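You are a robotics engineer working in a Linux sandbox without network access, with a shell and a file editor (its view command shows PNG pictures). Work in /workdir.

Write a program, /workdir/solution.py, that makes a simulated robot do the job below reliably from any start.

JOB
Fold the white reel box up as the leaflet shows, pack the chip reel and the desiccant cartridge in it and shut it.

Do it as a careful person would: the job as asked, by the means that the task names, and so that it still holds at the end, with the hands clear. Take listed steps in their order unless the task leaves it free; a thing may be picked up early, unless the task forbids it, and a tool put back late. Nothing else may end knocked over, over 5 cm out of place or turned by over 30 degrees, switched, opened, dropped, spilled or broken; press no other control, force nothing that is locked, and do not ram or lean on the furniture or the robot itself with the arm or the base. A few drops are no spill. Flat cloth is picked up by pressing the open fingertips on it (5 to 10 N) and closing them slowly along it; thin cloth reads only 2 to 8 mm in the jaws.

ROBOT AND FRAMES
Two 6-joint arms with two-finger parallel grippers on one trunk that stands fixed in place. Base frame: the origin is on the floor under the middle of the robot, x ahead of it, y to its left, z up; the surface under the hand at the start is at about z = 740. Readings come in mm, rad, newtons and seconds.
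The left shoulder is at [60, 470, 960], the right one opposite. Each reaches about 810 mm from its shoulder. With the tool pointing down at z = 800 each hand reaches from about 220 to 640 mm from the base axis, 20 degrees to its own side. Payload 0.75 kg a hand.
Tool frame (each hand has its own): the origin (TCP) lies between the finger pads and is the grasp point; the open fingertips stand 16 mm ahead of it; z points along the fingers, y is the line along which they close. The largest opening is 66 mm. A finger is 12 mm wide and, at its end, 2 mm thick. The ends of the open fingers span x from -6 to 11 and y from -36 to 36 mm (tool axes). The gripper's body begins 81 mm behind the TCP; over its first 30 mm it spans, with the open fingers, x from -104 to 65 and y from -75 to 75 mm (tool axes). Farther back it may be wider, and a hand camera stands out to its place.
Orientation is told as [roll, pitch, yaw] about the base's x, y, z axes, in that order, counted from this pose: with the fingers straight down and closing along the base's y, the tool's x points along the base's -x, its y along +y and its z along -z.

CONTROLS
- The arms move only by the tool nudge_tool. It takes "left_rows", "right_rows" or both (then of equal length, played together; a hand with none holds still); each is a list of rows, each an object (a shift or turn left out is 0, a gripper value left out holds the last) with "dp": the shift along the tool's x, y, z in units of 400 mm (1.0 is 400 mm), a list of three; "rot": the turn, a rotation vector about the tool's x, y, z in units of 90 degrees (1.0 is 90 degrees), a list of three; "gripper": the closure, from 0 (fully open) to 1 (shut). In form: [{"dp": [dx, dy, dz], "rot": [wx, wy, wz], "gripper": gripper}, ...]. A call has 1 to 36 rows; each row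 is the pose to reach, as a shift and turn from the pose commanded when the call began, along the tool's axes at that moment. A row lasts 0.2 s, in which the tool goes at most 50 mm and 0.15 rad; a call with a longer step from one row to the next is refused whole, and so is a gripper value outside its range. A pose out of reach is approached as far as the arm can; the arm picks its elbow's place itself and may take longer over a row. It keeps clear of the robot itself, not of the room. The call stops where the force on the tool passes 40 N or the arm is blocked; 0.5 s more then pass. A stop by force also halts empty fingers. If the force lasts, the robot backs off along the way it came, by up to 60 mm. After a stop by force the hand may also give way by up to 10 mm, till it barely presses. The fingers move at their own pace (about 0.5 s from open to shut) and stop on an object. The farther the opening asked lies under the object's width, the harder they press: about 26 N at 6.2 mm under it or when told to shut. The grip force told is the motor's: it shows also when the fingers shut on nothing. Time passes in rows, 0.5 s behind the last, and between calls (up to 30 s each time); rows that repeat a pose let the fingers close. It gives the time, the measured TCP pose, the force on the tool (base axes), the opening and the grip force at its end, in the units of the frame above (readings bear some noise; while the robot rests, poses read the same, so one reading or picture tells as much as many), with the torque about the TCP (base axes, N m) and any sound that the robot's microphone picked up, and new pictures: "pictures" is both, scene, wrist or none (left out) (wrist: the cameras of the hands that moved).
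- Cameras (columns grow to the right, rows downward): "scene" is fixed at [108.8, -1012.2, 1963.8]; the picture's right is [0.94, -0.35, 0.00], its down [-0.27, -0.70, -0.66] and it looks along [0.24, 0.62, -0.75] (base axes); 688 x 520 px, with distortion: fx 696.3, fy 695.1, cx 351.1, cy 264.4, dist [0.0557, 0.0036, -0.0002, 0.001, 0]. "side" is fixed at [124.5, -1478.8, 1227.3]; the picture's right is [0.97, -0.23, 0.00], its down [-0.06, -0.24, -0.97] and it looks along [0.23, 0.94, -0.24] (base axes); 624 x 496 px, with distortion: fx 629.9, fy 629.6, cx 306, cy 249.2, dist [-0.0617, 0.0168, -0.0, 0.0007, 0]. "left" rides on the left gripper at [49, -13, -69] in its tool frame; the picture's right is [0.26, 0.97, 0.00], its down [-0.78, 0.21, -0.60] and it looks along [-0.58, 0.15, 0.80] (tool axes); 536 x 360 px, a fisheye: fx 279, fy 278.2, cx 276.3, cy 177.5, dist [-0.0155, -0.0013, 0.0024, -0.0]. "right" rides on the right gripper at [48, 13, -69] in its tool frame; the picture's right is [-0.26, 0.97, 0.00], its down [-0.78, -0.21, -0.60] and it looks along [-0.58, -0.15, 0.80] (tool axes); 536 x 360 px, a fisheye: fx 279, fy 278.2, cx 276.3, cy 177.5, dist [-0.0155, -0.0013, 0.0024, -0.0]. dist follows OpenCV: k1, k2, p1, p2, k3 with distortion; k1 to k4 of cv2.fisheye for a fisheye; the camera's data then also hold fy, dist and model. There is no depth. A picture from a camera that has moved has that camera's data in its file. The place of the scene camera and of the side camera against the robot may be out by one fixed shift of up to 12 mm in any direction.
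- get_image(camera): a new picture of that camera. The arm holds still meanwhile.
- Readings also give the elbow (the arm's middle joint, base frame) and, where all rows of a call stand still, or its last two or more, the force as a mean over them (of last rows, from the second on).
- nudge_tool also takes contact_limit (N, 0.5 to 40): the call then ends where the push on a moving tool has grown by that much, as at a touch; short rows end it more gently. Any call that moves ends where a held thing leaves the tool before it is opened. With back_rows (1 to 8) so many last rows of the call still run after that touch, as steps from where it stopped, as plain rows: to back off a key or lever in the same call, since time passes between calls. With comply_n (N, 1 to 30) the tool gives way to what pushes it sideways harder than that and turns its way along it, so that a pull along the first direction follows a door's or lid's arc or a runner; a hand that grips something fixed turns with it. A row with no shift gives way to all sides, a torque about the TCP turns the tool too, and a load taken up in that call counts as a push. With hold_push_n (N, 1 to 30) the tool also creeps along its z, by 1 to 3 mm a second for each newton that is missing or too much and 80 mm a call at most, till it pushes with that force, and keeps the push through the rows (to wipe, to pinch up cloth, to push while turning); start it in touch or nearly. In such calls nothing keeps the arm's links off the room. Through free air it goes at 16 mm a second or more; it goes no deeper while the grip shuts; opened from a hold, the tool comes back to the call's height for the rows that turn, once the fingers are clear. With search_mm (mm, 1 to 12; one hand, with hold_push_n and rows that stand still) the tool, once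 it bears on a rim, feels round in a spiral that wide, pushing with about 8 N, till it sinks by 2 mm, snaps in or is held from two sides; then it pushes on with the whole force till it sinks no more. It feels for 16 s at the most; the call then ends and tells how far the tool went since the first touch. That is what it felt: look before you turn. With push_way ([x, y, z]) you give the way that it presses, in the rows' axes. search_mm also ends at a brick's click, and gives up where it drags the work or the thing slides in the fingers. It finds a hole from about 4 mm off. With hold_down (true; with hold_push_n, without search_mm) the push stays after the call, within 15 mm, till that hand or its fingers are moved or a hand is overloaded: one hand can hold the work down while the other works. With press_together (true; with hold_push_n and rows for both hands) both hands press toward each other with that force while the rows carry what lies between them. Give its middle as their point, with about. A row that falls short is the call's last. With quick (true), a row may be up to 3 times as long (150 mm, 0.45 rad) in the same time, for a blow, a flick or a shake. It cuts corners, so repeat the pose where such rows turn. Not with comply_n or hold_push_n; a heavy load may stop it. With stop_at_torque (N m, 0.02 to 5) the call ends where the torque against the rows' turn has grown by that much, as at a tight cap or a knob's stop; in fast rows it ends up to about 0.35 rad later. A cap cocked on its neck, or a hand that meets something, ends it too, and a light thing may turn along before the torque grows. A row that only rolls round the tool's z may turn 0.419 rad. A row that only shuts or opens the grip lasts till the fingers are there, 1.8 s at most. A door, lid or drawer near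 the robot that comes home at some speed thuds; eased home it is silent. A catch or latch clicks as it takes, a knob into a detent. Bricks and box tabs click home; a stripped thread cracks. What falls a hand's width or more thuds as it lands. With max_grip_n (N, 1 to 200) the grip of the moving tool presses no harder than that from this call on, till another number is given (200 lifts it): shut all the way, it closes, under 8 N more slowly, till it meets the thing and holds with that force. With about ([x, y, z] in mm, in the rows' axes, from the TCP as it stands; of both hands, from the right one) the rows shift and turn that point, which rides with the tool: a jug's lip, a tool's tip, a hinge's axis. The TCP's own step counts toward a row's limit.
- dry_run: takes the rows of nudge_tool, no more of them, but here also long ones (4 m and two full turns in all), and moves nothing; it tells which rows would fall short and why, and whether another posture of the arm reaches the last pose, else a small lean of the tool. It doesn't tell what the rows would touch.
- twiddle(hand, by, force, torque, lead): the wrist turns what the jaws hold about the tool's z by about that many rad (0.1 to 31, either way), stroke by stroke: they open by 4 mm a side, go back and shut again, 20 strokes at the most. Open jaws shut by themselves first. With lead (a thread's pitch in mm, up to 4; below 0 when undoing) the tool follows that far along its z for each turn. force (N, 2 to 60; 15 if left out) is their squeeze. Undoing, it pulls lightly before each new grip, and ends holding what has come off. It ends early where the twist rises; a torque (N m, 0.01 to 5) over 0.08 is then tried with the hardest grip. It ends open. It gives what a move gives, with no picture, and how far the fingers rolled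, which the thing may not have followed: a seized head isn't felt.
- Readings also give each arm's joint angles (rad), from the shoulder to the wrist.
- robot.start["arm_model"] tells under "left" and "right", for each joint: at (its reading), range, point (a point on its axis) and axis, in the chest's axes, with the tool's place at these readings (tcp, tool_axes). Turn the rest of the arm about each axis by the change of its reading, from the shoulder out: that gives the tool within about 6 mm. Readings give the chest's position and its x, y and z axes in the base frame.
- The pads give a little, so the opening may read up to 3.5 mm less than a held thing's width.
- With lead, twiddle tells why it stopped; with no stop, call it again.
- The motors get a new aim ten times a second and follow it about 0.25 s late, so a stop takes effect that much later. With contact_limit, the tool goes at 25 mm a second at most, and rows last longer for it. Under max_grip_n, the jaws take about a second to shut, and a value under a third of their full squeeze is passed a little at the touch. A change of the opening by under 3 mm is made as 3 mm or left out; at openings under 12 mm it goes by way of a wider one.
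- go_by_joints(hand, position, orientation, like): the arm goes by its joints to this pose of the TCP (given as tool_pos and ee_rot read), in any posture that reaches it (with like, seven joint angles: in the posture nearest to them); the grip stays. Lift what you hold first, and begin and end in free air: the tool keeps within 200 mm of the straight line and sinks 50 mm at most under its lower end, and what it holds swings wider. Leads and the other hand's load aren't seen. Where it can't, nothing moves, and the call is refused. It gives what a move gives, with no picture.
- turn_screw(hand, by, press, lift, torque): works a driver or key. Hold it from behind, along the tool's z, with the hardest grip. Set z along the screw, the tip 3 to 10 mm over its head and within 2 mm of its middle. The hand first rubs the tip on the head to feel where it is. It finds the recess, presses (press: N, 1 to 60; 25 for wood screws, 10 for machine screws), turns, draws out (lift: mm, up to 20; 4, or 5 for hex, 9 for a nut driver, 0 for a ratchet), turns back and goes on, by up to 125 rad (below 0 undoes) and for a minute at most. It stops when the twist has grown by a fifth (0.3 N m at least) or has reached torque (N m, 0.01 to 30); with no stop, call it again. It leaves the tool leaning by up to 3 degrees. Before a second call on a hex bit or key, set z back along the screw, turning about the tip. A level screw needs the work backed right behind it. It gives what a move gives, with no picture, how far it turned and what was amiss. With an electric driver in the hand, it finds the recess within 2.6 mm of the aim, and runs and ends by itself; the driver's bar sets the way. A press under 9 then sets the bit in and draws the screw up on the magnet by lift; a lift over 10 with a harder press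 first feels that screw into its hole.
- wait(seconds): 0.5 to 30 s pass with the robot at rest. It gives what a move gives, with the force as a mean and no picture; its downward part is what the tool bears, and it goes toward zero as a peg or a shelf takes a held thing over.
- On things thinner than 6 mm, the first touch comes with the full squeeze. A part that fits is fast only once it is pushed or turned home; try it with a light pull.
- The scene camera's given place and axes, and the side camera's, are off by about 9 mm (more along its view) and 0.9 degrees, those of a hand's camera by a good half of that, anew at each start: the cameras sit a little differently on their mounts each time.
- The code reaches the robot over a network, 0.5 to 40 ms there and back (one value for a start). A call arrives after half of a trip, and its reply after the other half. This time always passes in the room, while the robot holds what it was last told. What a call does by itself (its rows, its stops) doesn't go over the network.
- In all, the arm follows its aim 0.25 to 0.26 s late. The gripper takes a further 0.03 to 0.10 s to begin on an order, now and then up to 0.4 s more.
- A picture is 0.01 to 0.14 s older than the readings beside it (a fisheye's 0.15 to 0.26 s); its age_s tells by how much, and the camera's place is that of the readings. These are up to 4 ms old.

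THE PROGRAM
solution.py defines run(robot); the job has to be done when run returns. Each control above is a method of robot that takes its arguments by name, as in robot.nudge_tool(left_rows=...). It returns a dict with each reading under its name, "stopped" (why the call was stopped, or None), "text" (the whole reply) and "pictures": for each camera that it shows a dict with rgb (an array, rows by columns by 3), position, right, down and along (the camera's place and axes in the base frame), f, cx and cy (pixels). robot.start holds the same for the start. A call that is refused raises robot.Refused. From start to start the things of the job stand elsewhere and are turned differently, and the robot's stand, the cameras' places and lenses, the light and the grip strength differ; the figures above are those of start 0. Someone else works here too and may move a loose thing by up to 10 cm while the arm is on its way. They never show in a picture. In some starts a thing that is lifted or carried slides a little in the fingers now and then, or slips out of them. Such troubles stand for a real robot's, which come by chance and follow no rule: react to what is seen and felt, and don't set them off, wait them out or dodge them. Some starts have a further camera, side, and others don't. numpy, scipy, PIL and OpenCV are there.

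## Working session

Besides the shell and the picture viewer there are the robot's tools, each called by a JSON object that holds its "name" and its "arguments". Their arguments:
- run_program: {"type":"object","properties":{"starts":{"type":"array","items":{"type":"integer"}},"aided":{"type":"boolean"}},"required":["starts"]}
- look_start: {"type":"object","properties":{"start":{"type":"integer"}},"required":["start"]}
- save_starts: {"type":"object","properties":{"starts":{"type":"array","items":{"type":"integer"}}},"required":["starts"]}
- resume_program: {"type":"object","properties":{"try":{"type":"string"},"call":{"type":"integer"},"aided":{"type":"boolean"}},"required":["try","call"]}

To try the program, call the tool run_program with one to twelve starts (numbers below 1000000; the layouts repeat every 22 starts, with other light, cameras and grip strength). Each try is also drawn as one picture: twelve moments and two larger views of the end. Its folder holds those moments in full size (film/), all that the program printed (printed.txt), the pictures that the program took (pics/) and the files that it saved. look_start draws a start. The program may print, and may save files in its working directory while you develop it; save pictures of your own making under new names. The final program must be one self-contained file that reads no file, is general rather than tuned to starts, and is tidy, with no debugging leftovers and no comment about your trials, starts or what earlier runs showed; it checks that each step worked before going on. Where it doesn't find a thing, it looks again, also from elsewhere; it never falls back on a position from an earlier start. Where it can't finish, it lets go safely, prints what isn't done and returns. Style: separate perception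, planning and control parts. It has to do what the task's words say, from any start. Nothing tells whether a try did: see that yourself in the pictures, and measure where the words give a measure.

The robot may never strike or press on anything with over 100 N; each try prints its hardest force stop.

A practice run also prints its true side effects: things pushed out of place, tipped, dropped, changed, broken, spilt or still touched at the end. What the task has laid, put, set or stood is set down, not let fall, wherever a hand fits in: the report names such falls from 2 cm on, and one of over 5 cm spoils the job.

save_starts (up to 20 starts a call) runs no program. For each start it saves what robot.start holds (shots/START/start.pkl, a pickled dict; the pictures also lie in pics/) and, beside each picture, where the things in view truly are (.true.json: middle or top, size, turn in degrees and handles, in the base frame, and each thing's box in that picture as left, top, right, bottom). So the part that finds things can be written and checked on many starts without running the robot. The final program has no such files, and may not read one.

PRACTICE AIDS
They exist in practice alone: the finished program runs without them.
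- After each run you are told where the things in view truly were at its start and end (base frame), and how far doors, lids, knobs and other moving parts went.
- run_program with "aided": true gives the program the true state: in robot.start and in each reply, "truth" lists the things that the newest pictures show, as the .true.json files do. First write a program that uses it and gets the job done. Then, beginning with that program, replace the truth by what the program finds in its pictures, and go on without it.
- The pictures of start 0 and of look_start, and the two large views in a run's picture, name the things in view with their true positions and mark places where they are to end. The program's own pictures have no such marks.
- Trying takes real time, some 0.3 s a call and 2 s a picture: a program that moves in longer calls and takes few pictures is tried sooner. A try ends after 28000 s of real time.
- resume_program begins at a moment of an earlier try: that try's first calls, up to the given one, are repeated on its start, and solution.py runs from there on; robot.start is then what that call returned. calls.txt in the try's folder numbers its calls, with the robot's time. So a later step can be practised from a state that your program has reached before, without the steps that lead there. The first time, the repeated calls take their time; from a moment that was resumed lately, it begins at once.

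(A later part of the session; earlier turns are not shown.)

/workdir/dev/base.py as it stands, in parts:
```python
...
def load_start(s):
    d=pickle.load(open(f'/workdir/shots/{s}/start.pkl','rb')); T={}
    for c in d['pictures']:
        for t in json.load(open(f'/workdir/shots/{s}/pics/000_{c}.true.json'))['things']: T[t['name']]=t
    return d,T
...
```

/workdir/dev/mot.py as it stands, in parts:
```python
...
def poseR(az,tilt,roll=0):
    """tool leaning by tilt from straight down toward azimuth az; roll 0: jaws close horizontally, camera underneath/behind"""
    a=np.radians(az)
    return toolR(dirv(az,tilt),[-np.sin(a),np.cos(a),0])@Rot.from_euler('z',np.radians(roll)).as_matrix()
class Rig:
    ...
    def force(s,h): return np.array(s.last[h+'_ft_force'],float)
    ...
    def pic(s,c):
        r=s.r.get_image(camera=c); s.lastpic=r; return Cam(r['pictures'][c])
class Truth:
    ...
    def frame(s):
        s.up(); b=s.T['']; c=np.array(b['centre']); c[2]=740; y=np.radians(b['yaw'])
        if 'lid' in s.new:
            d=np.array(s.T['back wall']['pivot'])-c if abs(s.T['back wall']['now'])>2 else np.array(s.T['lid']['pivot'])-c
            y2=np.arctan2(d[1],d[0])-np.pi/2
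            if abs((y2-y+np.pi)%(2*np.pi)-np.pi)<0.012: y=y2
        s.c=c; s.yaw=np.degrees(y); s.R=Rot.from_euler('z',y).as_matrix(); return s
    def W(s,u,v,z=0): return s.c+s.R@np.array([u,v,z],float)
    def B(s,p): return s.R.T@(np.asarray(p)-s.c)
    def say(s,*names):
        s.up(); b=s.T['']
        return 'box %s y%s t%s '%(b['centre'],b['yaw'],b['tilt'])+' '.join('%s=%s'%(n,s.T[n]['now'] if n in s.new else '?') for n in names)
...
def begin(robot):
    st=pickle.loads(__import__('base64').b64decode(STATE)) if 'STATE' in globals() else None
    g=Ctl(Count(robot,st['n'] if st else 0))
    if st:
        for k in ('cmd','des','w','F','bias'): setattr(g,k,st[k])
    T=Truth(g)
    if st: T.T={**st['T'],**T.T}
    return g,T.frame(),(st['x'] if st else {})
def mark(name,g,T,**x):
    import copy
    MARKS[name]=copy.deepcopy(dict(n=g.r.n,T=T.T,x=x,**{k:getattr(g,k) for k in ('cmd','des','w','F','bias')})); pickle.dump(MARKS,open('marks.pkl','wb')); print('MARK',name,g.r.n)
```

```bash
cd /workdir; ls; ls dev; cat dev/base.py dev/mot.py
```

```text
__pycache__
dev
pics
runs
shots
solution.py
start0
v
an3.py
base.py
e1.py
e10.py
e11.py
e2.py
e3.py
e4.py
e5.py
e6.py
e7.py
e8.py
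e9.py
geo1.py
mk.sh
mkr.sh
mot.py
sheet.py
t.py
tv.py
import numpy as np, cv2, json, pickle, math, time
from scipy.spatial.transform import Rotation as Rot
R0=np.diag([-1.,1.,-1.])
def rpy2R(r): return Rot.from_euler('xyz',r).as_matrix()@R0
def R2rpy(R): return Rot.from_matrix(R@R0).as_euler('xyz')
def unit(v): v=np.asarray(v,float); return v/np.linalg.norm(v)
class Cam:
    def __init__(s,p):
        s.p=np.array(p['position'],float); R=np.array([p['right'],p['down'],p['along']],float)
        u,_,vt=np.linalg.svd(R); s.R=u@vt
        s.f=np.array([p['f'],p.get('fy',p['f'])]); s.c=np.array([p['cx'],p['cy']]); s.d=np.array(p.get('dist',[0]*5),float); s.fish=p.get('model')=='fisheye'
        s.rgb=p.get('rgb')
    def proj(s,P):
        P=np.asarray(P,float); q=(P-s.p)@s.R.T
        if s.fish:
            r=np.hypot(q[...,0],q[...,1])+1e-9; t=np.arctan2(r,q[...,2]); t2=t*t; k=s.d
            td=t*(1+t2*(k[0]+t2*(k[1]+t2*(k[2]+t2*k[3]))))
            return q[...,:2]*(td/r)[...,None]*s.f+s.c
        z=np.maximum(q[...,2],1e-3); x=q[...,0]/z; y=q[...,1]/z; r2=np.minimum(x*x+y*y,2.0); k1,k2,p1,p2,k3=s.d
        g=1+r2*(k1+r2*(k2+r2*k3))
        return np.stack([x*g+2*p1*x*y+p2*(r2+2*x*x),y*g+p1*(r2+2*y*y)+2*p2*x*y],-1)*s.f+s.c
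    def ray(s,uv):
        m=(np.asarray(uv,float)-s.c)/s.f
        if s.fish:
            td=np.linalg.norm(m,axis=-1)+1e-9; t=td.copy(); k=s.d
            for _ in range(8):
                t2=t*t; t=td/(1+t2*(k[0]+t2*(k[1]+t2*(k[2]+t2*k[3]))))
            d=np.concatenate([m*(np.sin(t)/td)[...,None],np.cos(t)[...,None]],-1)
        else:
            k1,k2,p1,p2,k3=s.d; x,y=m[...,0].copy(),m[...,1].copy()
            for _ in range(8):
                r2=x*x+y*y; g=1+r2*(k1+r2*(k2+r2*k3))
                x,y=(m[...,0]-2*p1*x*y-p2*(r2+2*x*x))/g,(m[...,1]-p1*(r2+2*y*y)-2*p2*x*y)/g
            d=np.stack([x,y,np.ones_like(x)],-1); d/=np.linalg.norm(d,axis=-1,keepdims=True)
        return d@s.R
    def onz(s,uv,z):
        d=s.ray(uv); return s.p+d*((z-s.p[2])/d[...,2])[...,None]
def topview(cam,x0,x1,y0,y1,z,res):
    # image: rows go from x1 (top) to x0, columns from y1 (left) to y0
    xs=np.arange(x1,x0,-res); ys=np.arange(y1,y0,-res)
    P=np.stack(np.broadcast_arrays(xs[:,None],ys[None,:],np.float64(z)),-1)
    uv=cam.proj(P).astype(np.float32)
    return cv2.remap(cam.rgb,uv[...,0],uv[...,1],cv2.INTER_LINEAR)
def load_start(s):
    d=pickle.load(open(f'/workdir/shots/{s}/start.pkl','rb')); T={}
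    for c in d['pictures']:
        for t in json.load(open(f'/workdir/shots/{s}/pics/000_{c}.true.json'))['things']: T[t['name']]=t
    return d,T
SH={'left':np.array([60.,470,960]),'right':np.array([60.,-470,960])}
L1,L2,L3,OFF=305.94,300.,199.75,0.19740
def ik(h,p,R):
    """joint angles (waist azimuth, shoulder, elbow, forearm roll, wrist pitch, wrist roll) and margin (rad) to the limits"""
    w=np.asarray(p)-L3*R[:,2]-SH[h]; az=np.arctan2(w[1],w[0]); r=np.hypot(w[0],w[1]); d=np.hypot(r,w[2])
    c=(d*d-L1*L1-L2*L2)/(2*L1*L2)
    if c>1: return None,-(d-L1-L2)/300-0.001
    e=np.arccos(max(c,-1)); a1=np.arctan2(r,w[2])-np.arctan2(L2*np.sin(e),L1+L2*np.cos(e))
    q2=a1-OFF; q4=e+OFF
    F=Rot.from_euler('ZY',[az,q2+q4]).as_matrix()
    M=F.T@R   # = Rz(a) Ry(b) Rz(c)
    a,b,c=np.arctan2(M[1,2],M[0,2]),np.arccos(np.clip(M[2,2],-1,1)),np.arctan2(M[2,1],-M[2,0])
    q=np.array([az,q2,q4,a,b,c])
    return q,min(1.2217-q2,e,3.054-abs(a),2.199-b,3.054-abs(c))
def fk(h,q):
    F1=Rot.from_euler('ZY',[q[0],q[1]+OFF]).as_matrix(); F=Rot.from_euler('ZY',[q[0],q[1]+q[2]]).as_matrix()
    R=F@Rot.from_euler('ZYZ',q[3:]).as_matrix()
    return SH[h]+L1*F1[:,2]+L2*F[:,2]+L3*R[:,2],R
def jac(h,q):
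    p,R=fk(h,q); J=np.zeros((6,6))
    for j in range(6):
        d=np.zeros(6); d[j]=1e-5; p2,R2=fk(h,q+d); J[:3,j]=(p2-p)/1e-5; J[3:,j]=Rot.from_matrix(R2@R.T).as_rotvec()/1e-5
    return J
def toolR(z,ydir):
    z=unit(z); y=np.asarray(ydir,float); y=unit(y-z*(y@z)); return np.stack([np.cross(y,z),y,z],1)
def dirv(az,tilt):
    az=np.radians(az); t=np.radians(tilt); return np.array([np.sin(t)*np.cos(az),np.sin(t)*np.sin(az),-np.cos(t)])
def poseR(az,tilt,roll=0):
    """tool leaning by tilt from straight down toward azimuth az; roll 0: jaws close horizontally, camera underneath/behind"""
    a=np.radians(az)
    return toolR(dirv(az,tilt),[-np.sin(a),np.cos(a),0])@Rot.from_euler('z',np.radians(roll)).as_matrix()
class Rig:
    def __init__(s,robot):
        s.r=robot; s.last=robot.start; s.cmd={}; s.g={'left':0.,'right':0.}
        for h in('left','right'): s.cmd[h]=s.meas(h)
    def meas(s,h): return np.array(s.last[h+'_tool_pos'],float),rpy2R(s.last[h+'_ee_rot'])
    def force(s,h): return np.array(s.last[h+'_ft_force'],float)
    def joints(s,h,p,R,**k):
        s.last=s.r.go_by_joints(hand=h,position=[float(x) for x in p],orientation=[float(x) for x in R2rpy(R)],**k); s.cmd[h]=(np.array(p,float),R); return s.last
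    def rows(s,h,poses):
        p0,Rc=s.cmd[h]; out=[]
        for p,R,g in poses:
            r={'dp':[float(x) for x in Rc.T@(p-p0)/400],'rot':[float(x) for x in Rot.from_matrix(Rc.T@R).as_rotvec()/(np.pi/2)]}
            if g is not None: r['gripper']=float(g)
            out.append(r)
        return out
    def play(s,paths,**k):
        n=max(len(v) for v in paths.values())
        paths={h:list(v)+[v[-1]]*(n-len(v)) for h,v in paths.items()}
        for i in range(0,n,36):
            kk=dict(k)
            if i+36<n: kk.pop('pictures',None)
            s.last=s.r.nudge_tool(**{h+'_rows':s.rows(h,v[i:i+36]) for h,v in paths.items()},**kk)
            for h,v in paths.items(): s.cmd[h]=v[i:i+36][-1][:2]
            if s.last['stopped']:
                print('STOPPED',s.last['stopped'])
                for h in paths: s.cmd[h]=s.meas(h)
                break
        return s.last
    def line(s,h,way,step=40,ang=0.13,g=None,start=None):
        p0,Ra=start or s.cmd[h]; out=[]
        for w in way:
            p,R=np.array(w[0],float),(w[1] if w[1] is not None else Ra); gg=w[2] if len(w)>2 else g
            rv=Rot.from_matrix(Ra.T@R).as_rotvec()
            n=max(1,int(np.ceil(max(np.linalg.norm(p-p0)/step,np.linalg.norm(rv)/ang))))
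            for i in range(1,n+1): out.append((p0+(p-p0)*i/n,Ra@Rot.from_rotvec(rv*i/n).as_matrix(),gg))
            p0,Ra=p,R
        return out
    def move(s,h,p,R=None,g=None,step=40,ang=0.13,hold=0,**k):
        rows=s.line(h,[(p,R)],step,ang,g); return s.play({h:rows+[rows[-1]]*hold},**k)
    def rep(s,h,tag=''):
        p,R=s.meas(h); pc,Rc=s.cmd[h]
        print(tag,h,'t',s.last['clock'],'p',np.round(p,1),'err',np.round(p-pc,1),'rot',np.round(np.degrees(Rot.from_matrix(R@Rc.T).as_rotvec()),1),'F',np.round(s.force(h),1),'w',s.last[h+'_gripper_width'],s.last['stopped'] or '')
    def pic(s,c):
        r=s.r.get_image(camera=c); s.lastpic=r; return Cam(r['pictures'][c])
class Truth:
    def __init__(s,g): s.g=g; s.T={}; s.up()
    def up(s,r=None):
        s.new=set()
        for t in (r or s.g.last).get('truth',[]): n=t['name'].replace('white reel box','').strip(); s.T[n]=t; s.new.add(n)
    def frame(s):
        s.up(); b=s.T['']; c=np.array(b['centre']); c[2]=740; y=np.radians(b['yaw'])
        if 'lid' in s.new:
            d=np.array(s.T['back wall']['pivot'])-c if abs(s.T['back wall']['now'])>2 else np.array(s.T['lid']['pivot'])-c
            y2=np.arctan2(d[1],d[0])-np.pi/2
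            if abs((y2-y+np.pi)%(2*np.pi)-np.pi)<0.012: y=y2
        s.c=c; s.yaw=np.degrees(y); s.R=Rot.from_euler('z',y).as_matrix(); return s
    def W(s,u,v,z=0): return s.c+s.R@np.array([u,v,z],float)
    def B(s,p): return s.R.T@(np.asarray(p)-s.c)
    def say(s,*names):
        s.up(); b=s.T['']
        return 'box %s y%s t%s '%(b['centre'],b['yaw'],b['tilt'])+' '.join('%s=%s'%(n,s.T[n]['now'] if n in s.new else '?') for n in names)
KP=np.array([95.,265,227,35,37,20])*1000   # N mm / rad
def sag_dead(h,q):
    s1=np.sin(q[1]+OFF); s2=np.sin(q[1]+q[2])
    return np.array([0,0.017*s1+0.006*s2,0.007*s2,0,0.001,0]),np.array([0.0022,0.0075+0.0105*max(s1,0),0.0068,0.001,0.0038,0.0005])
class Ctl(Rig):
    """paths are lists of dict(p,R,g,F): wanted TCP pose, closure, force exerted by the tip"""
    def __init__(s,robot):
        super().__init__(robot); s.des={h:s.meas(h) for h in s.cmd}; s.w={h:np.zeros(6) for h in s.cmd}; s.bias={h:np.zeros(6) for h in s.cmd}; s.F={h:np.zeros(3) for h in s.cmd}; s.log=[]
    def jump(s,h,p,R):
        q0=ik(h,*s.meas(h))[0]; q,m=ik(h,p,R)
        if m<0: raise RuntimeError('reach %s %s %.3f'%(h,p,m))
        sag,d=sag_dead(h,q); s.w[h]=np.sign(q-q0); pc,Rc=fk(h,q+d*s.w[h]-sag)
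        s.joints(h,pc,Rc); s.des[h]=(np.array(p,float),R); s.F[h]=np.zeros(3)
    def comp(s,h,path):
        qp=ik(h,*s.des[h])[0]; out=[]; w=s.w[h].copy(); tp=np.zeros(6)
        for p,R,g,F in path:
            q,m=ik(h,p,R)
            if m<0: raise RuntimeError('reach %s %s %.3f'%(h,np.round(p),m))
            sag,d=sag_dead(h,q); w=np.clip(w+(q-qp)/0.002,-1,1); qp=q
            J=jac(h,q); tau=J[:3].T@F+J[3:].T@np.cross(R[:,2]*16,F)
            out.append(fk(h,q+d*w-sag+tau/KP+s.bias[h])+(g,))
        s.w[h]=w; return out
    def run(s,paths,**k):
        r=s.play({h:s.comp(h,v) for h,v in paths.items()},**k)
        for h,v in paths.items():
            s.des[h]=v[-1][:2] if not r['stopped'] else s.meas(h); s.F[h]=v[-1][3]
            s.log.append(dict(h=h,cmd=ik(h,*s.cmd[h])[0],meas=ik(h,*s.meas(h))[0],F=s.force(h),M=np.array(r[h+'_moment'])))
        return r
    def seg(s,h,way,step=30,ang=0.11,hold=0):
        """way: list of dict(p=,R=,g=,F=,step=,hold=)"""
        p0,Ra=s.des[h]; F0=s.F[h]; out=[]
        for w in way:
            p=np.array(w.get('p',p0),float); R=w.get('R',Ra); F=np.array(w.get('F',(0,0,0)),float); g=w.get('g')
            rv=Rot.from_matrix(Ra.T@R).as_rotvec()
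            n=max(1,int(np.ceil(max(np.linalg.norm(p-p0)/w.get('step',step),np.linalg.norm(rv)/ang,np.linalg.norm(F-F0)/4))))
            for i in range(1,n+1): out.append((p0+(p-p0)*i/n,Ra@Rot.from_rotvec(rv*i/n).as_matrix(),g,F0+(F-F0)*i/n))
            out+=[out[-1]]*w.get('hold',0); p0,Ra,F0=p,R,F
        return out+[out[-1]]*hold
    def go(s,h,*way,step=30,hold=0,**k): return s.run({h:s.seg(h,way,step=step,hold=hold)},**k)
    def tip(s,h,t): p,R=s.meas(h); return p+R@t
    def err(s,h): return np.round(s.meas(h)[0]-s.des[h][0],1)
    def touch(s,h,depth=14):
        """down till the surface; leaves des at the touch"""
        p,R=s.des[h]; s.go(h,dict(p=p-[0,0,depth]),step=5); z=s.meas(h)[0][2]
        s.des[h]=(np.array([p[0],p[1],z]),R); return z
np.set_printoptions(suppress=True,precision=1)
def run(robot):
    try: run2(robot)
    except Exception as e:
        import traceback; print(traceback.format_exc()[-700:])
class Count:
    def __init__(s,robot,n): s._r=robot; s.n=n; s.start=robot.start; s.Refused=robot.Refused
    def __getattr__(s,k):
        f=getattr(s._r,k)
        def call(**a): s.n+=1; return f(**a)
        return call
MARKS={}
def begin(robot):
    st=pickle.loads(__import__('base64').b64decode(STATE)) if 'STATE' in globals() else None
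    g=Ctl(Count(robot,st['n'] if st else 0))
    if st:
        for k in ('cmd','des','w','F','bias'): setattr(g,k,st[k])
    T=Truth(g)
    if st: T.T={**st['T'],**T.T}
    return g,T.frame(),(st['x'] if st else {})
def mark(name,g,T,**x):
    import copy
    MARKS[name]=copy.deepcopy(dict(n=g.r.n,T=T.T,x=x,**{k:getattr(g,k) for k in ('cmd','des','w','F','bias')})); pickle.dump(MARKS,open('marks.pkl','wb')); print('MARK',name,g.r.n)
```

```bash
cd /workdir; cat dev/e11.py; cat dev/mk.sh dev/mkr.sh dev/sheet.py; ls runs; ls runs/016_start21; cat shots/21/pics/*scene.true.json | head -c 6000
```

```text
def run2(robot):
    g,T,X=begin(robot)
    RL=poseR(-50,28); tL=np.array([2.5,0,16.])
    g.jump('left',T.W(100,0,100)-RL@tL,RL)
    g.go('left',dict(p=T.W(100,0,12)-RL@tL))
    z=g.touch('left',12); g.go('left',dict(F=(0,0,-14))); print(z,g.force('left'))
    U=132
    def at(v,z,F=(0,0,0),**k): return dict(p=T.W(U,v,z)-RR@tR,R=RR,F=T.R@np.array(F,float),**k)
    first=True
    for kind,lean,N in [('pad',0.0,4),('pad',0.0,4),('pad',0.2,4),('pad',0.2,4),('pad',0.2,2),('pad',0.2,7),('pad',0.5,4),('pad',0.5,4),('pad',0.9,4),('pad',0.9,4),('out',0.25,4),('out',0.25,4),('side',0.3,4),('side',0.3,4)]:
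        T.frame()
        z=unit(T.R@np.array([0.15,lean,-1]))
        RR=toolR(z,T.R@np.array([0,1,0]) if kind!='side' else T.R@np.array([-1,0,0]))
        tR=np.array({'pad':[2.5,-33,16.],'out':[2.5,2,16.],'side':[-3.5,0,16.]}[kind]); gg=0 if kind=='pad' else 1
        if first: g.jump('right',[400,-200,1000],RR); g.jump('right',T.W(U,-178,100)-RR@tR,RR); first=False; g.pic('right')
        g.go('right',at(-178,25,g=gg),at(-178,7))
        g.touch('right',9); z0=T.B(g.tip('right',tR))[2]
        g.go('right',at(-178,z0,(0,0,-1)),at(-169,z0,(0,2,-1)),at(-169,z0,(0,N,-2),hold=1),step=4); e=T.B(g.tip('right',tR)); T.up(); a0=T.T['right front ear']['now']
        g.go('right',at(-169,z0+3,(0,N,0)),at(-168.5,z0+9,(0,N,0)),at(-167.5,z0+15,(0,N,0)))
        T.up(); print(kind,lean,N,'z0 %.1f'%z0,e,a0,'->',T.B(g.tip('right',tR)),T.say('right front ear'))
        g.go('right',at(-182,z0+18),step=12)
#!/bin/bash
# usage: mk.sh parts...
cd /workdir/dev; cat base.py mot.py "$@" > ../solution.py; python3 -m py_compile ../solution.py
#!/bin/bash
# usage: mkr.sh run mark parts...
cd /workdir/dev; python3 -c "
import pickle,base64,sys
m=pickle.load(open('../runs/$1/marks.pkl','rb'))['$2']; print('STATE=%r'%base64.b64encode(pickle.dumps(m)).decode(),file=open('/tmp/state.py','w')); print('call',m['n'])"
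shift 2; cat base.py mot.py /tmp/state.py "$@" > ../solution.py; python3 -m py_compile ../solution.py
import sys,glob,cv2,numpy as np
# usage: sheet.py out cols scale files...
out,cols,sc=sys.argv[1],int(sys.argv[2]),float(sys.argv[3]); fs=sys.argv[4:]
ims=[cv2.imread(f) for f in fs]; H=max(i.shape[0] for i in ims); W=max(i.shape[1] for i in ims)
W2,H2=int(W*sc),int(H*sc); rows=(len(ims)+cols-1)//cols
S=np.zeros((rows*H2,cols*W2,3),np.uint8)
for k,(f,i) in enumerate(zip(fs,ims)):
    i=cv2.resize(i,None,fx=sc,fy=sc,interpolation=cv2.INTER_CUBIC if sc>1 else cv2.INTER_AREA)[:H2,:W2].copy(); cv2.putText(i,f.split('/')[-1][:-4],(4,16),0,0.55,(0,0,255),2)
    S[(k//cols)*H2:(k//cols)*H2+i.shape[0],(k%cols)*W2:(k%cols)*W2+i.shape[1]]=i
cv2.imwrite('/workdir/v/'+out+'.png',S)
003_start0
004_start0
005_start0
006_start4
007_start18
007_start4
008_start4
009_start4
010_start4
011_start4
012_start4
013_start21
014_start4
015_start4
016_start21
calls.txt
film
film.png
pics
printed.txt
solution.py
{"time_s": 0.0, "things": [{"name": "white reel box", "centre": [413.0, 59.0, 741.0], "size": [213.0, 223.0, 3.0], "yaw": -3.0, "tilt": 0, "foot_top_z": [740.0, 743.0], "box": [197, 188, 337, 301]}, {"name": "chip reel", "centre": [475.0, -314.0, 835.0], "size": [178.0, 178.0, 18.0], "yaw": 34.0, "tilt": 90, "foot_top_z": [744.0, 926.0], "box": [393, 265, 428, 367]}, {"name": "white reel box inside", "top": [413.0, 61.0, 743.0], "size": [186.0, 186.0], "yaw": -3.0}, {"name": "desiccant cartridge", "centre": [449.0, 547.0, 748.0], "size": [56.0, 36.0, 17.0], "yaw": 65.0, "tilt": 0, "foot_top_z": [740.0, 757.0], "box": [158, 106, 176, 126]}, {"name": "white reel box lid", "centre": [427.0, 328.0, 741.0], "moves": "turns", "axis": [1.0, -0.05, 0.0], "pivot": [422.0, 222.0, 741.0], "now": 0.0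, "shut_open": [90.0, 0.0], "box": [146, 127, 267, 216]}, {"name": "white reel box back wall", "centre": [420.0, 196.0, 741.0], "moves": "turns", "axis": [1.0, -0.05, 0.0], "pivot": [419.0, 171.0, 741.0], "now": -0.0, "shut_open": [90.0, 0.0], "box": [186, 175, 280, 231]}, {"name": "white reel box left lid wing", "centre": [305.0, 338.0, 741.0], "handles": [[291.0, 351.0, 741.0]], "moves": "turns", "axis": [0.05, 1.0, 0.0], "pivot": [325.0, 334.0, 741.0], "now": 0.0, "shut_open": [90.0, 0.0], "box": [133, 164, 187, 216]}, {"name": "white reel box right lid wing", "centre": [550.0, 325.0, 741.0], "handles": [[565.0, 336.0, 741.0]], "moves": "turns", "axis": [-0.05, -1.0, 0.0], "pivot": [529.0, 323.0, 741.0], "now": 0.0, "shut_open": [90.0, 0.0], "box": [224, 126, 271, 175]}, {"name": "white reel box left back ear", "centre": [288.0, 203.0, 741.0], "handles": [[300.0, 224.0, 741.0]], "moves": "turns", "axis": [1.0, -0.05, 0.0], "pivot": [286.0, 175.0, 741.0], "now": 0.0, "shut_open": [90.0, 0.0], "box": [169, 216, 197, 242]}, {"name": "white reel box right back ear", "centre": [552.0, 189.0, 741.0], "handles": [[549.0, 211.0, 741.0]], "moves": "turns", "axis": [1.0, -0.05, 0.0], "pivot": [551.0, 160.0, 741.0], "now": 0.0, "shut_open": [90.0, 0.0], "box": [270, 167, 299, 188]}, {"name": "white reel box lid flap", "centre": [434.0, 456.0, 741.0], "handles": [[435.0, 469.0, 741.0]], "moves": "turns", "axis": [1.0, -0.05, 0.0], "pivot": [433.0, 434.0, 741.0], "now": 0.0, "shut_open": [90.0, 0.0], "box": [144, 121, 220, 161]}, {"name": "white reel box left side", "centre": [281.0, 66.0, 741.0], "moves": "turns", "axis": [0.05, 1.0, 0.0], "pivot": [307.0, 65.0, 741.0], "now": 0.0, "shut_open": [90.0, 0.0], "box": [176, 232, 250, 313]}, {"name": "white reel box right side", "centre":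 [545.0, 52.0, 741.0], "moves": "turns", "axis": [-0.05, -1.0, 0.0], "pivot": [519.0, 54.0, 741.0], "now": 0.0, "shut_open": [90.0, 0.0], "box": [282, 179, 356, 248]}, {"name": "box leaflet", "centre": [778.0, 120.0, 873.0], "size": [420.0, 193.0, 265.0], "yaw": -81.0, "tilt": 0, "foot_top_z": [740.0, 1005.0], "box": [286, 4, 482, 215]}, {"name": "white reel box front wall", "centre": [405.0, -78.0, 741.0], "moves": "turns", "axis": [-1.0, 0.05, 0.0], "pivot": [407.0, -52.0, 741.0], "now": -0.0, "shut_open": [90.0, 0.0], "box": [251, 249, 353, 319]}]}
```

View /workdir/start0/pics/000_scene.png

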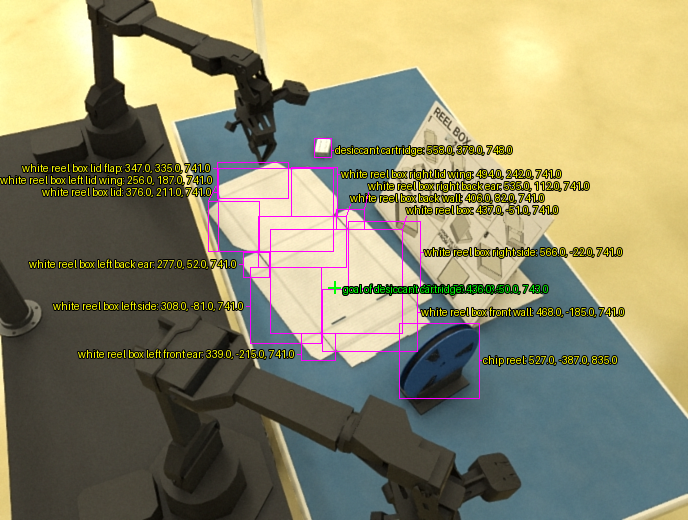

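```bash
cd /workdir; cat > dev/p0.py <<'EOF'
def arc(c,r,a): a=np.radians(a); return c[0]+r*np.cos(a),c[1]+r*np.sin(a)
class Hand:
    """tip paths in the box frame"""
    def __init__(s,g,T,h): s.g,s.T,s.h=g,T,h; s.R=None; s.t=np.array([2.5,0,16.]); s.dz=0
    def pose(s,az,tilt,roll,ty=0):
        s.R=s.T.R@poseR(az,tilt,roll); s.t=np.array([2.5,ty,16.]); return s
    def at(s,u,v,z,F=(0,0,0),**k): return dict(p=s.T.W(u,v,z+s.dz)-s.R@s.t,R=s.R,F=s.T.R@np.array(F,float),**k)
    def jump(s,u,v,z): w=s.at(u,v,z); s.g.jump(s.h,w['p'],w['R'])
    def go(s,*w,**k): return s.g.go(s.h,*w,**k)
    def tip(s): return s.T.B(s.g.tip(s.h,s.t))-[0,0,s.dz]
    def touch(s,z=0,depth=11):
        s.g.touch(s.h,depth); s.dz+=s.tip()[2]-z; return s.dz
    def pin(s,u,v,F=14,z=3):
        s.go(s.at(u,v,z+40,g=1),s.at(u,v,z+8)); s.touch(z,13); s.go(s.at(u,v,z,(0,0,-F)))
    def up(s,d=60):
        p,R=s.g.des[s.h]; s.g.go(s.h,dict(p=p+[0,0,d]))
EOF
cat > dev/e12.py <<'EOF'
def side(g,T,L,Rr,s,names):
    U=s*134; roll=-90*s; ty=-33*s
    L.pose(-90+(8 if s>0 else 0),17,roll,ty)
    print('ydir',L.R[:,1],'x',L.R[:,0])
    L.jump(U,177,110); L.go(L.at(U,177,25,g=0),L.at(U,177,7)); print('dz',L.touch(0,10))
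    N=5
    L.go(L.at(U,177,0,(0,0,-1)),L.at(U,166,0,(0,-2,-1)),L.at(U,166,0,(0,-N,-2),hold=1),step=4); print(L.tip(),T.say(*names))
    L.go(*[L.at(U,*arc((108,0),58,a),(0,-N*f,0)) for a,f in((3,1),(8,1),(14,1),(21,1),(29,.8),(37,.6),(46,.4),(55,.2))]); print(L.tip(),T.say(*names))
    g.pic('left')
    L.go(L.at(U,175,45)); print(L.tip(),T.say(*names))
    L.pose(-90+(12 if s>0 else 0),56,roll,ty)
    L.go(L.at(U,180,25),L.at(U,175,8)); print('dz',L.touch(0,11)); g.pic('left')
    L.go(L.at(U,170,3),L.at(U,130,2),L.at(U,108,2,step=8),L.at(U,90,2,step=6)); print(L.tip(),T.say(*names),g.force('left'))
    g.pic('left'); g.pic('scene')
    for aa in ((12,25,40),(55,70,85),(100,115,130),(140,148,155)):
        w=[]
        for a in aa:
            r=34; c,sn=np.cos(np.radians(a)),np.sin(np.radians(a)); off=2+6*abs(sn); F=4.5
            w.append(L.at(s*(106.5+r*c+off*sn),90-min(a,100)*0.45,1.5+r*sn-off*c*(1 if a>90 else 0),(-s*F*sn,0,F*c)))
        L.go(*w); print(aa[-1],L.tip(),T.say(*names),g.force('left'))
    g.pic('scene')
    L.go(L.at(s*100,45,45),L.at(s*120,45,80)); print(T.say(*names))
def run2(robot):
    g,T,X=begin(robot); L=Hand(g,T,'left'); Rr=Hand(g,T,'right')
    Rr.pose(58,28,0); Rr.jump(0,-20,100); Rr.pin(0,-20,8)
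    print(T.say()); Rr.go(Rr.at(0,-40,3,(0,-3,-8)),step=6); print('drag',Rr.tip(),T.say(),g.force('right'))
    Rr.go(Rr.at(0,-20,3,(0,3,-8)),step=6); print('drag',Rr.tip(),T.say(),g.force('right'))
    Rr.up(30); T.frame(); Rr.pin(20,-10)
    side(g,T,L,Rr,1,['right side','right back ear'])
    Rr.up(30); T.frame(); Rr.pin(-20,-10); mark('far',g,T)
    side(g,T,L,Rr,-1,['left side','left back ear'])
    g.pic('scene'); mark('sides',g,T)
EOF
dev/mk.sh p0.py e12.py; python3 - <<'EOF'
import sys; sys.path.insert(0,'/workdir/dev')
from base import *
exec(open('/workdir/dev/mot.py').read())
print(poseR(-90,17,-90)); print(poseR(-90,17,90))
for s in range(22):
    d,T=load_start(s); b=T['white reel box']; r=T['chip reel']; l=T.get('box leaflet',{}); c=T.get('desiccant cartridge',{})
    print(s,b['centre'][:2],b['yaw'],'reel',r['centre'][:2],r['yaw'],'leaf',l.get('centre',[0,0])[:2],l.get('yaw'),'des',c.get('centre',[0,0])[:2],c.get('yaw'),[k for k in T if 'box' not in k and k not in('chip reel','desiccant cartridge')])
EOF
```

```text
[[-1.   0.   0. ]
 [ 0.   1.  -0.3]
 [-0.  -0.3 -1. ]]
[[ 1.   0.   0. ]
 [ 0.  -1.  -0.3]
 [-0.   0.3 -1. ]]
0 [437.0, -51.0] 13.0 reel [527.0, -387.0] 13.0 leaf [0, 0] None des [558.0, 379.0] 62.0 []
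1 [397.0, -148.0] 12.0 reel [391.0, -429.0] 30.0 leaf [0, 0] None des [569.0, 283.0] -124.0 ['reel holder']
2 [436.0, 159.0] 26.0 reel [405.0, -290.0] 1.0 leaf [0, 0] None des [554.0, 492.0] -111.0 []
3 [465.0, -149.0] 11.0 reel [525.0, -423.0] -7.0 leaf [0, 0] None des [531.0, 311.0] 30.0 []
4 [366.0, -94.0] -5.0 reel [580.0, -347.0] 1.0 leaf [707.0, 17.0] -90.0 des [557.0, 426.0] -124.0 []
5 [474.0, -44.0] 18.0 reel [617.0, -295.0] 28.0 leaf [0, 0] None des [329.0, 446.0] -167.0 []
6 [459.0, -12.0] -5.0 reel [393.0, -392.0] -12.0 leaf [0, 0] None des [471.0, 480.0] 122.0 []
7 [426.0, -142.0] -9.0 reel [424.0, -453.0] -19.0 leaf [0, 0] None des [624.0, 326.0] -29.0 ['reel holder']
8 [475.0, -7.0] 14.0 reel [599.0, -306.0] 37.0 leaf [0, 0] None des [382.0, 498.0] -19.0 []
9 [416.0, -117.0] 10.0 reel [535.0, -374.0] 15.0 leaf [729.0, 8.0] -98.0 des [532.0, 332.0] 69.0 []
10 [459.0, -57.0] 27.0 reel [416.0, -447.0] -31.0 leaf [0, 0] None des [516.0, 396.0] -98.0 []
11 [442.0, 88.0] -2.0 reel [514.0, -313.0] 13.0 leaf [0, 0] None des [329.0, 555.0] -88.0 []
12 [364.0, 3.0] 21.0 reel [539.0, -321.0] 21.0 leaf [0, 0] None des [492.0, 321.0] -155.0 []
13 [427.0, 291.0] 146.0 reel [529.0, -282.0] -10.0 leaf [0, 0] None des [467.0, 600.0] -151.0 []
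14 [421.0, -126.0] 24.0 reel [582.0, -443.0] 31.0 leaf [0, 0] None des [267.0, 421.0] 91.0 []
15 [472.0, -77.0] 16.0 reel [573.0, -429.0] -14.0 leaf [0, 0] None des [469.0, 442.0] -86.0 []
16 [474.0, -109.0] 36.0 reel [688.0, -412.0] -32.0 leaf [0, 0] None des [380.0, 383.0] -174.0 []
17 [413.0, 61.0] -21.0 reel [626.0, -257.0] 32.0 leaf [0, 0] None des [373.0, 518.0] 145.0 []
18 [375.0, -74.0] 16.0 reel [496.0, -401.0] -27.0 leaf [0, 0] None des [462.0, 386.0] -176.0 ['reel holder']
19 [406.0, -68.0] 6.0 reel [649.0, -297.0] -12.0 leaf [0, 0] None des [415.0, 452.0] -67.0 []
20 [391.0, -140.0] 5.0 reel [471.0, -445.0] 2.0 leaf [0, 0] None des [455.0, 370.0] -123.0 []
21 [413.0, 59.0] -3.0 reel [475.0, -314.0] 34.0 leaf [778.0, 120.0] -81.0 des [449.0, 547.0] 65.0 []
```

```bash
cd /workdir; sed -i 's/roll=-90\*s; ty/roll=90*s; ty/; /ydir/d' dev/e12.py; dev/mk.sh p0.py e12.py
```

```text
(no output)
```

{"name": "run_program", "arguments": {"starts": [21], "aided": true}}

```text
start 21: the program ran to its end; ended at 24 s after 17 calls; force stops 0; side effects: ship box is still touched; picture: runs/017_start21/film.png
truly, at the start (base frame, mm): white reel box middle [413.0, 59.0, 741.0], turned -3.0 degrees; chip reel middle [475.0, -314.0, 835.0], turned 34.0 degrees; white reel box inside top [413.0, 61.0, 743.0], turned -3.0 degrees; desiccant cartridge middle [449.0, 547.0, 748.0], turned 65.0 degrees; white reel box lid middle [427.0, 328.0, 741.0], turned to 0.0 degrees (shut 90.0, open 0.0); white reel box back wall middle [420.0, 196.0, 741.0], turned to -0.0 degrees (shut 90.0, open 0.0); white reel box left lid wing middle [305.0, 338.0, 741.0], turned to 0.0 degrees (shut 90.0, open 0.0); white reel box right lid wing middle [550.0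, 325.0, 741.0], turned to 0.0 degrees (shut 90.0, open 0.0); white reel box left back ear middle [288.0, 203.0, 741.0], turned to 0.0 degrees (shut 90.0, open 0.0); white reel box right back ear middle [552.0, 189.0, 741.0], turned to 0.0 degrees (shut 90.0, open 0.0); white reel box lid flap middle [434.0, 456.0, 741.0], turned to 0.0 degrees (shut 90.0, open 0.0); white reel box left side middle [281.0, 66.0, 741.0], turned to 0.0 degrees (shut 90.0, open 0.0); white reel box right side middle [545.0, 52.0, 741.0], turned to 0.0 degrees (shut 90.0, open 0.0); box leaflet middle [778.0, 120.0, 873.0], turned -81.0 degrees; white reel box front wall middle [405.0, -78.0, 741.0], turned to -0.0 degrees (shut 90.0, open 0.0)
truly, at the end (base frame, mm): white reel box middle [419.0, 65.0, 741.0], turned -3.0 degrees; chip reel middle [475.0, -314.0, 835.0], turned 34.0 degrees; white reel box inside top [419.0, 66.0, 743.0], turned -3.0 degrees; desiccant cartridge middle [449.0, 547.0, 748.0], turned 65.0 degrees; white reel box right back ear middle [558.0, 192.0, 751.0], turned to 20.4 degrees (shut 90.0, open 0.0); white reel box right side middle [551.0, 57.0, 741.0], turned to -0.0 degrees (shut 90.0, open 0.0); white reel box front wall middle [412.0, -73.0, 742.0], turned to 0.0 degrees (shut 90.0, open 0.0); white reel box right lid wing middle [556.0, 330.0, 742.0], turned to 0.0 degrees (shut 90.0, open 0.0); white reel box back wall middle [427.0, 202.0, 741.0], turned to 0.0 degrees (shut 90.0, open 0.0); white reel box left side middle [287.0, 72.0, 742.0], turned to 0.1 degrees (shut 90.0, open 0.0); white reel box wall top middle [410.0, -101.0, 742.0], turned to -0.0 degrees (shut 90.0, open 0.0); white reel box right front ear middle [543.0, -80.0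, 742.0], turned to 0.0 degrees (shut 90.0, open 0.0); white reel box inner wall middle [408.0, -130.0, 742.0], turned to -0.0 degrees (shut 90.0, open 0.0); white reel box lid middle [434.0, 333.0, 741.0], turned to -0.0 degrees (shut 90.0, open 0.0); white reel box left front ear middle [280.0, -66.0, 742.0], turned to 0.0 degrees (shut 90.0, open 0.0); white reel box left back ear middle [295.0, 208.0, 742.0], turned to 0.0 degrees (shut 90.0, open 0.0)
truly, parts that move: white reel box lid turns from 90 (shut) to 0 (open) degrees: 0 at the start, 0 to 0 on the way, -0 at the end; white reel box back wall turns from 90 (shut) to 0 (open) degrees: -0 at the start, -0 to -0 on the way, 0 at the end; white reel box left lid wing turns from 90 (shut) to 0 (open) degrees: 0 at the start, 0 to 0 on the way, 0 at the end; white reel box right lid wing turns from 90 (shut) to 0 (open) degrees: 0 at the start, 0 to 0 on the way, 0 at the end; white reel box left back ear turns from 90 (shut) to 0 (open) degrees: 0 at the start, 0 to 0 on the way, 0 at the end; white reel box right back ear turns from 90 (shut) to 0 (open) degrees: 0 at the start, 0 to 49.5 on the way, 20.4 at the end; white reel box lid flap turns from 90 (shut) to 0 (open) degrees: 0 at the start, 0 to 0 on the way, 0 at the end; white reel box left side turns from 90 (shut) to 0 (open) degrees: 0 at the start, 0 to 0.1 on the way, 0.1 at the end
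box [413.0, 60.0, 741.0] y-3.0 t0 
drag [ -8.  -41.7   3.2] box [410.0, 50.0, 741.0] y-3.0 t0  [ 6.7 12.7  4.3]
drag [  2.  -25.1   2.5] box [419.0, 65.0, 741.0] y-3.0 t0  [ -8.9 -17.   18.4]
dz 1.5654408425090196
[133.8 174.7   0.4] box [419.0, 65.0, 741.0] y-3.0 t0 right side=0.0 right back ear=0.0
[134.1 147.7  45.2] box [419.0, 65.0, 741.0] y-3.0 t0 right side=-0.0 right back ear=49.5
[134.4 178.1  43.9] box [419.0, 65.0, 741.0] y-3.0 t0 right side=-0.0 right back ear=20.4
py", line 217, in go
    def go(s,*w,**k): return s.g.go(s.h,*w,**k)
                             ~~~~~~^^^^^^^^^^^^
  File "solution.py", line 179, in go
    def go(s,h,*way,step=30,hold=0,**k): return s.run({h:s.seg(h,way,step=step,hold=hold)},**k)
                                                ~~~~~^^^^^^^^^^^^^^^^^^^^^^^^^^^^^^^^^^^^^^^^^^
  File "solution.py", line 164, in run
    r=s.play({h:s.comp(h,v) for h,v in paths.items()},**k)
                ~~~~~~^^^^^
  File "solution.py", line 158, in comp
    if m<0: raise RuntimeError('reach %s %s %.3f'%(h,np.round(p),m))
            ^^^^^^^^^^^^^^^^^^^^^^^^^^^^^^^^^^^^^^^^^^^^^^^^^^^^^^^^
RuntimeError: reach left [562. 217. 808.] -0.064
```

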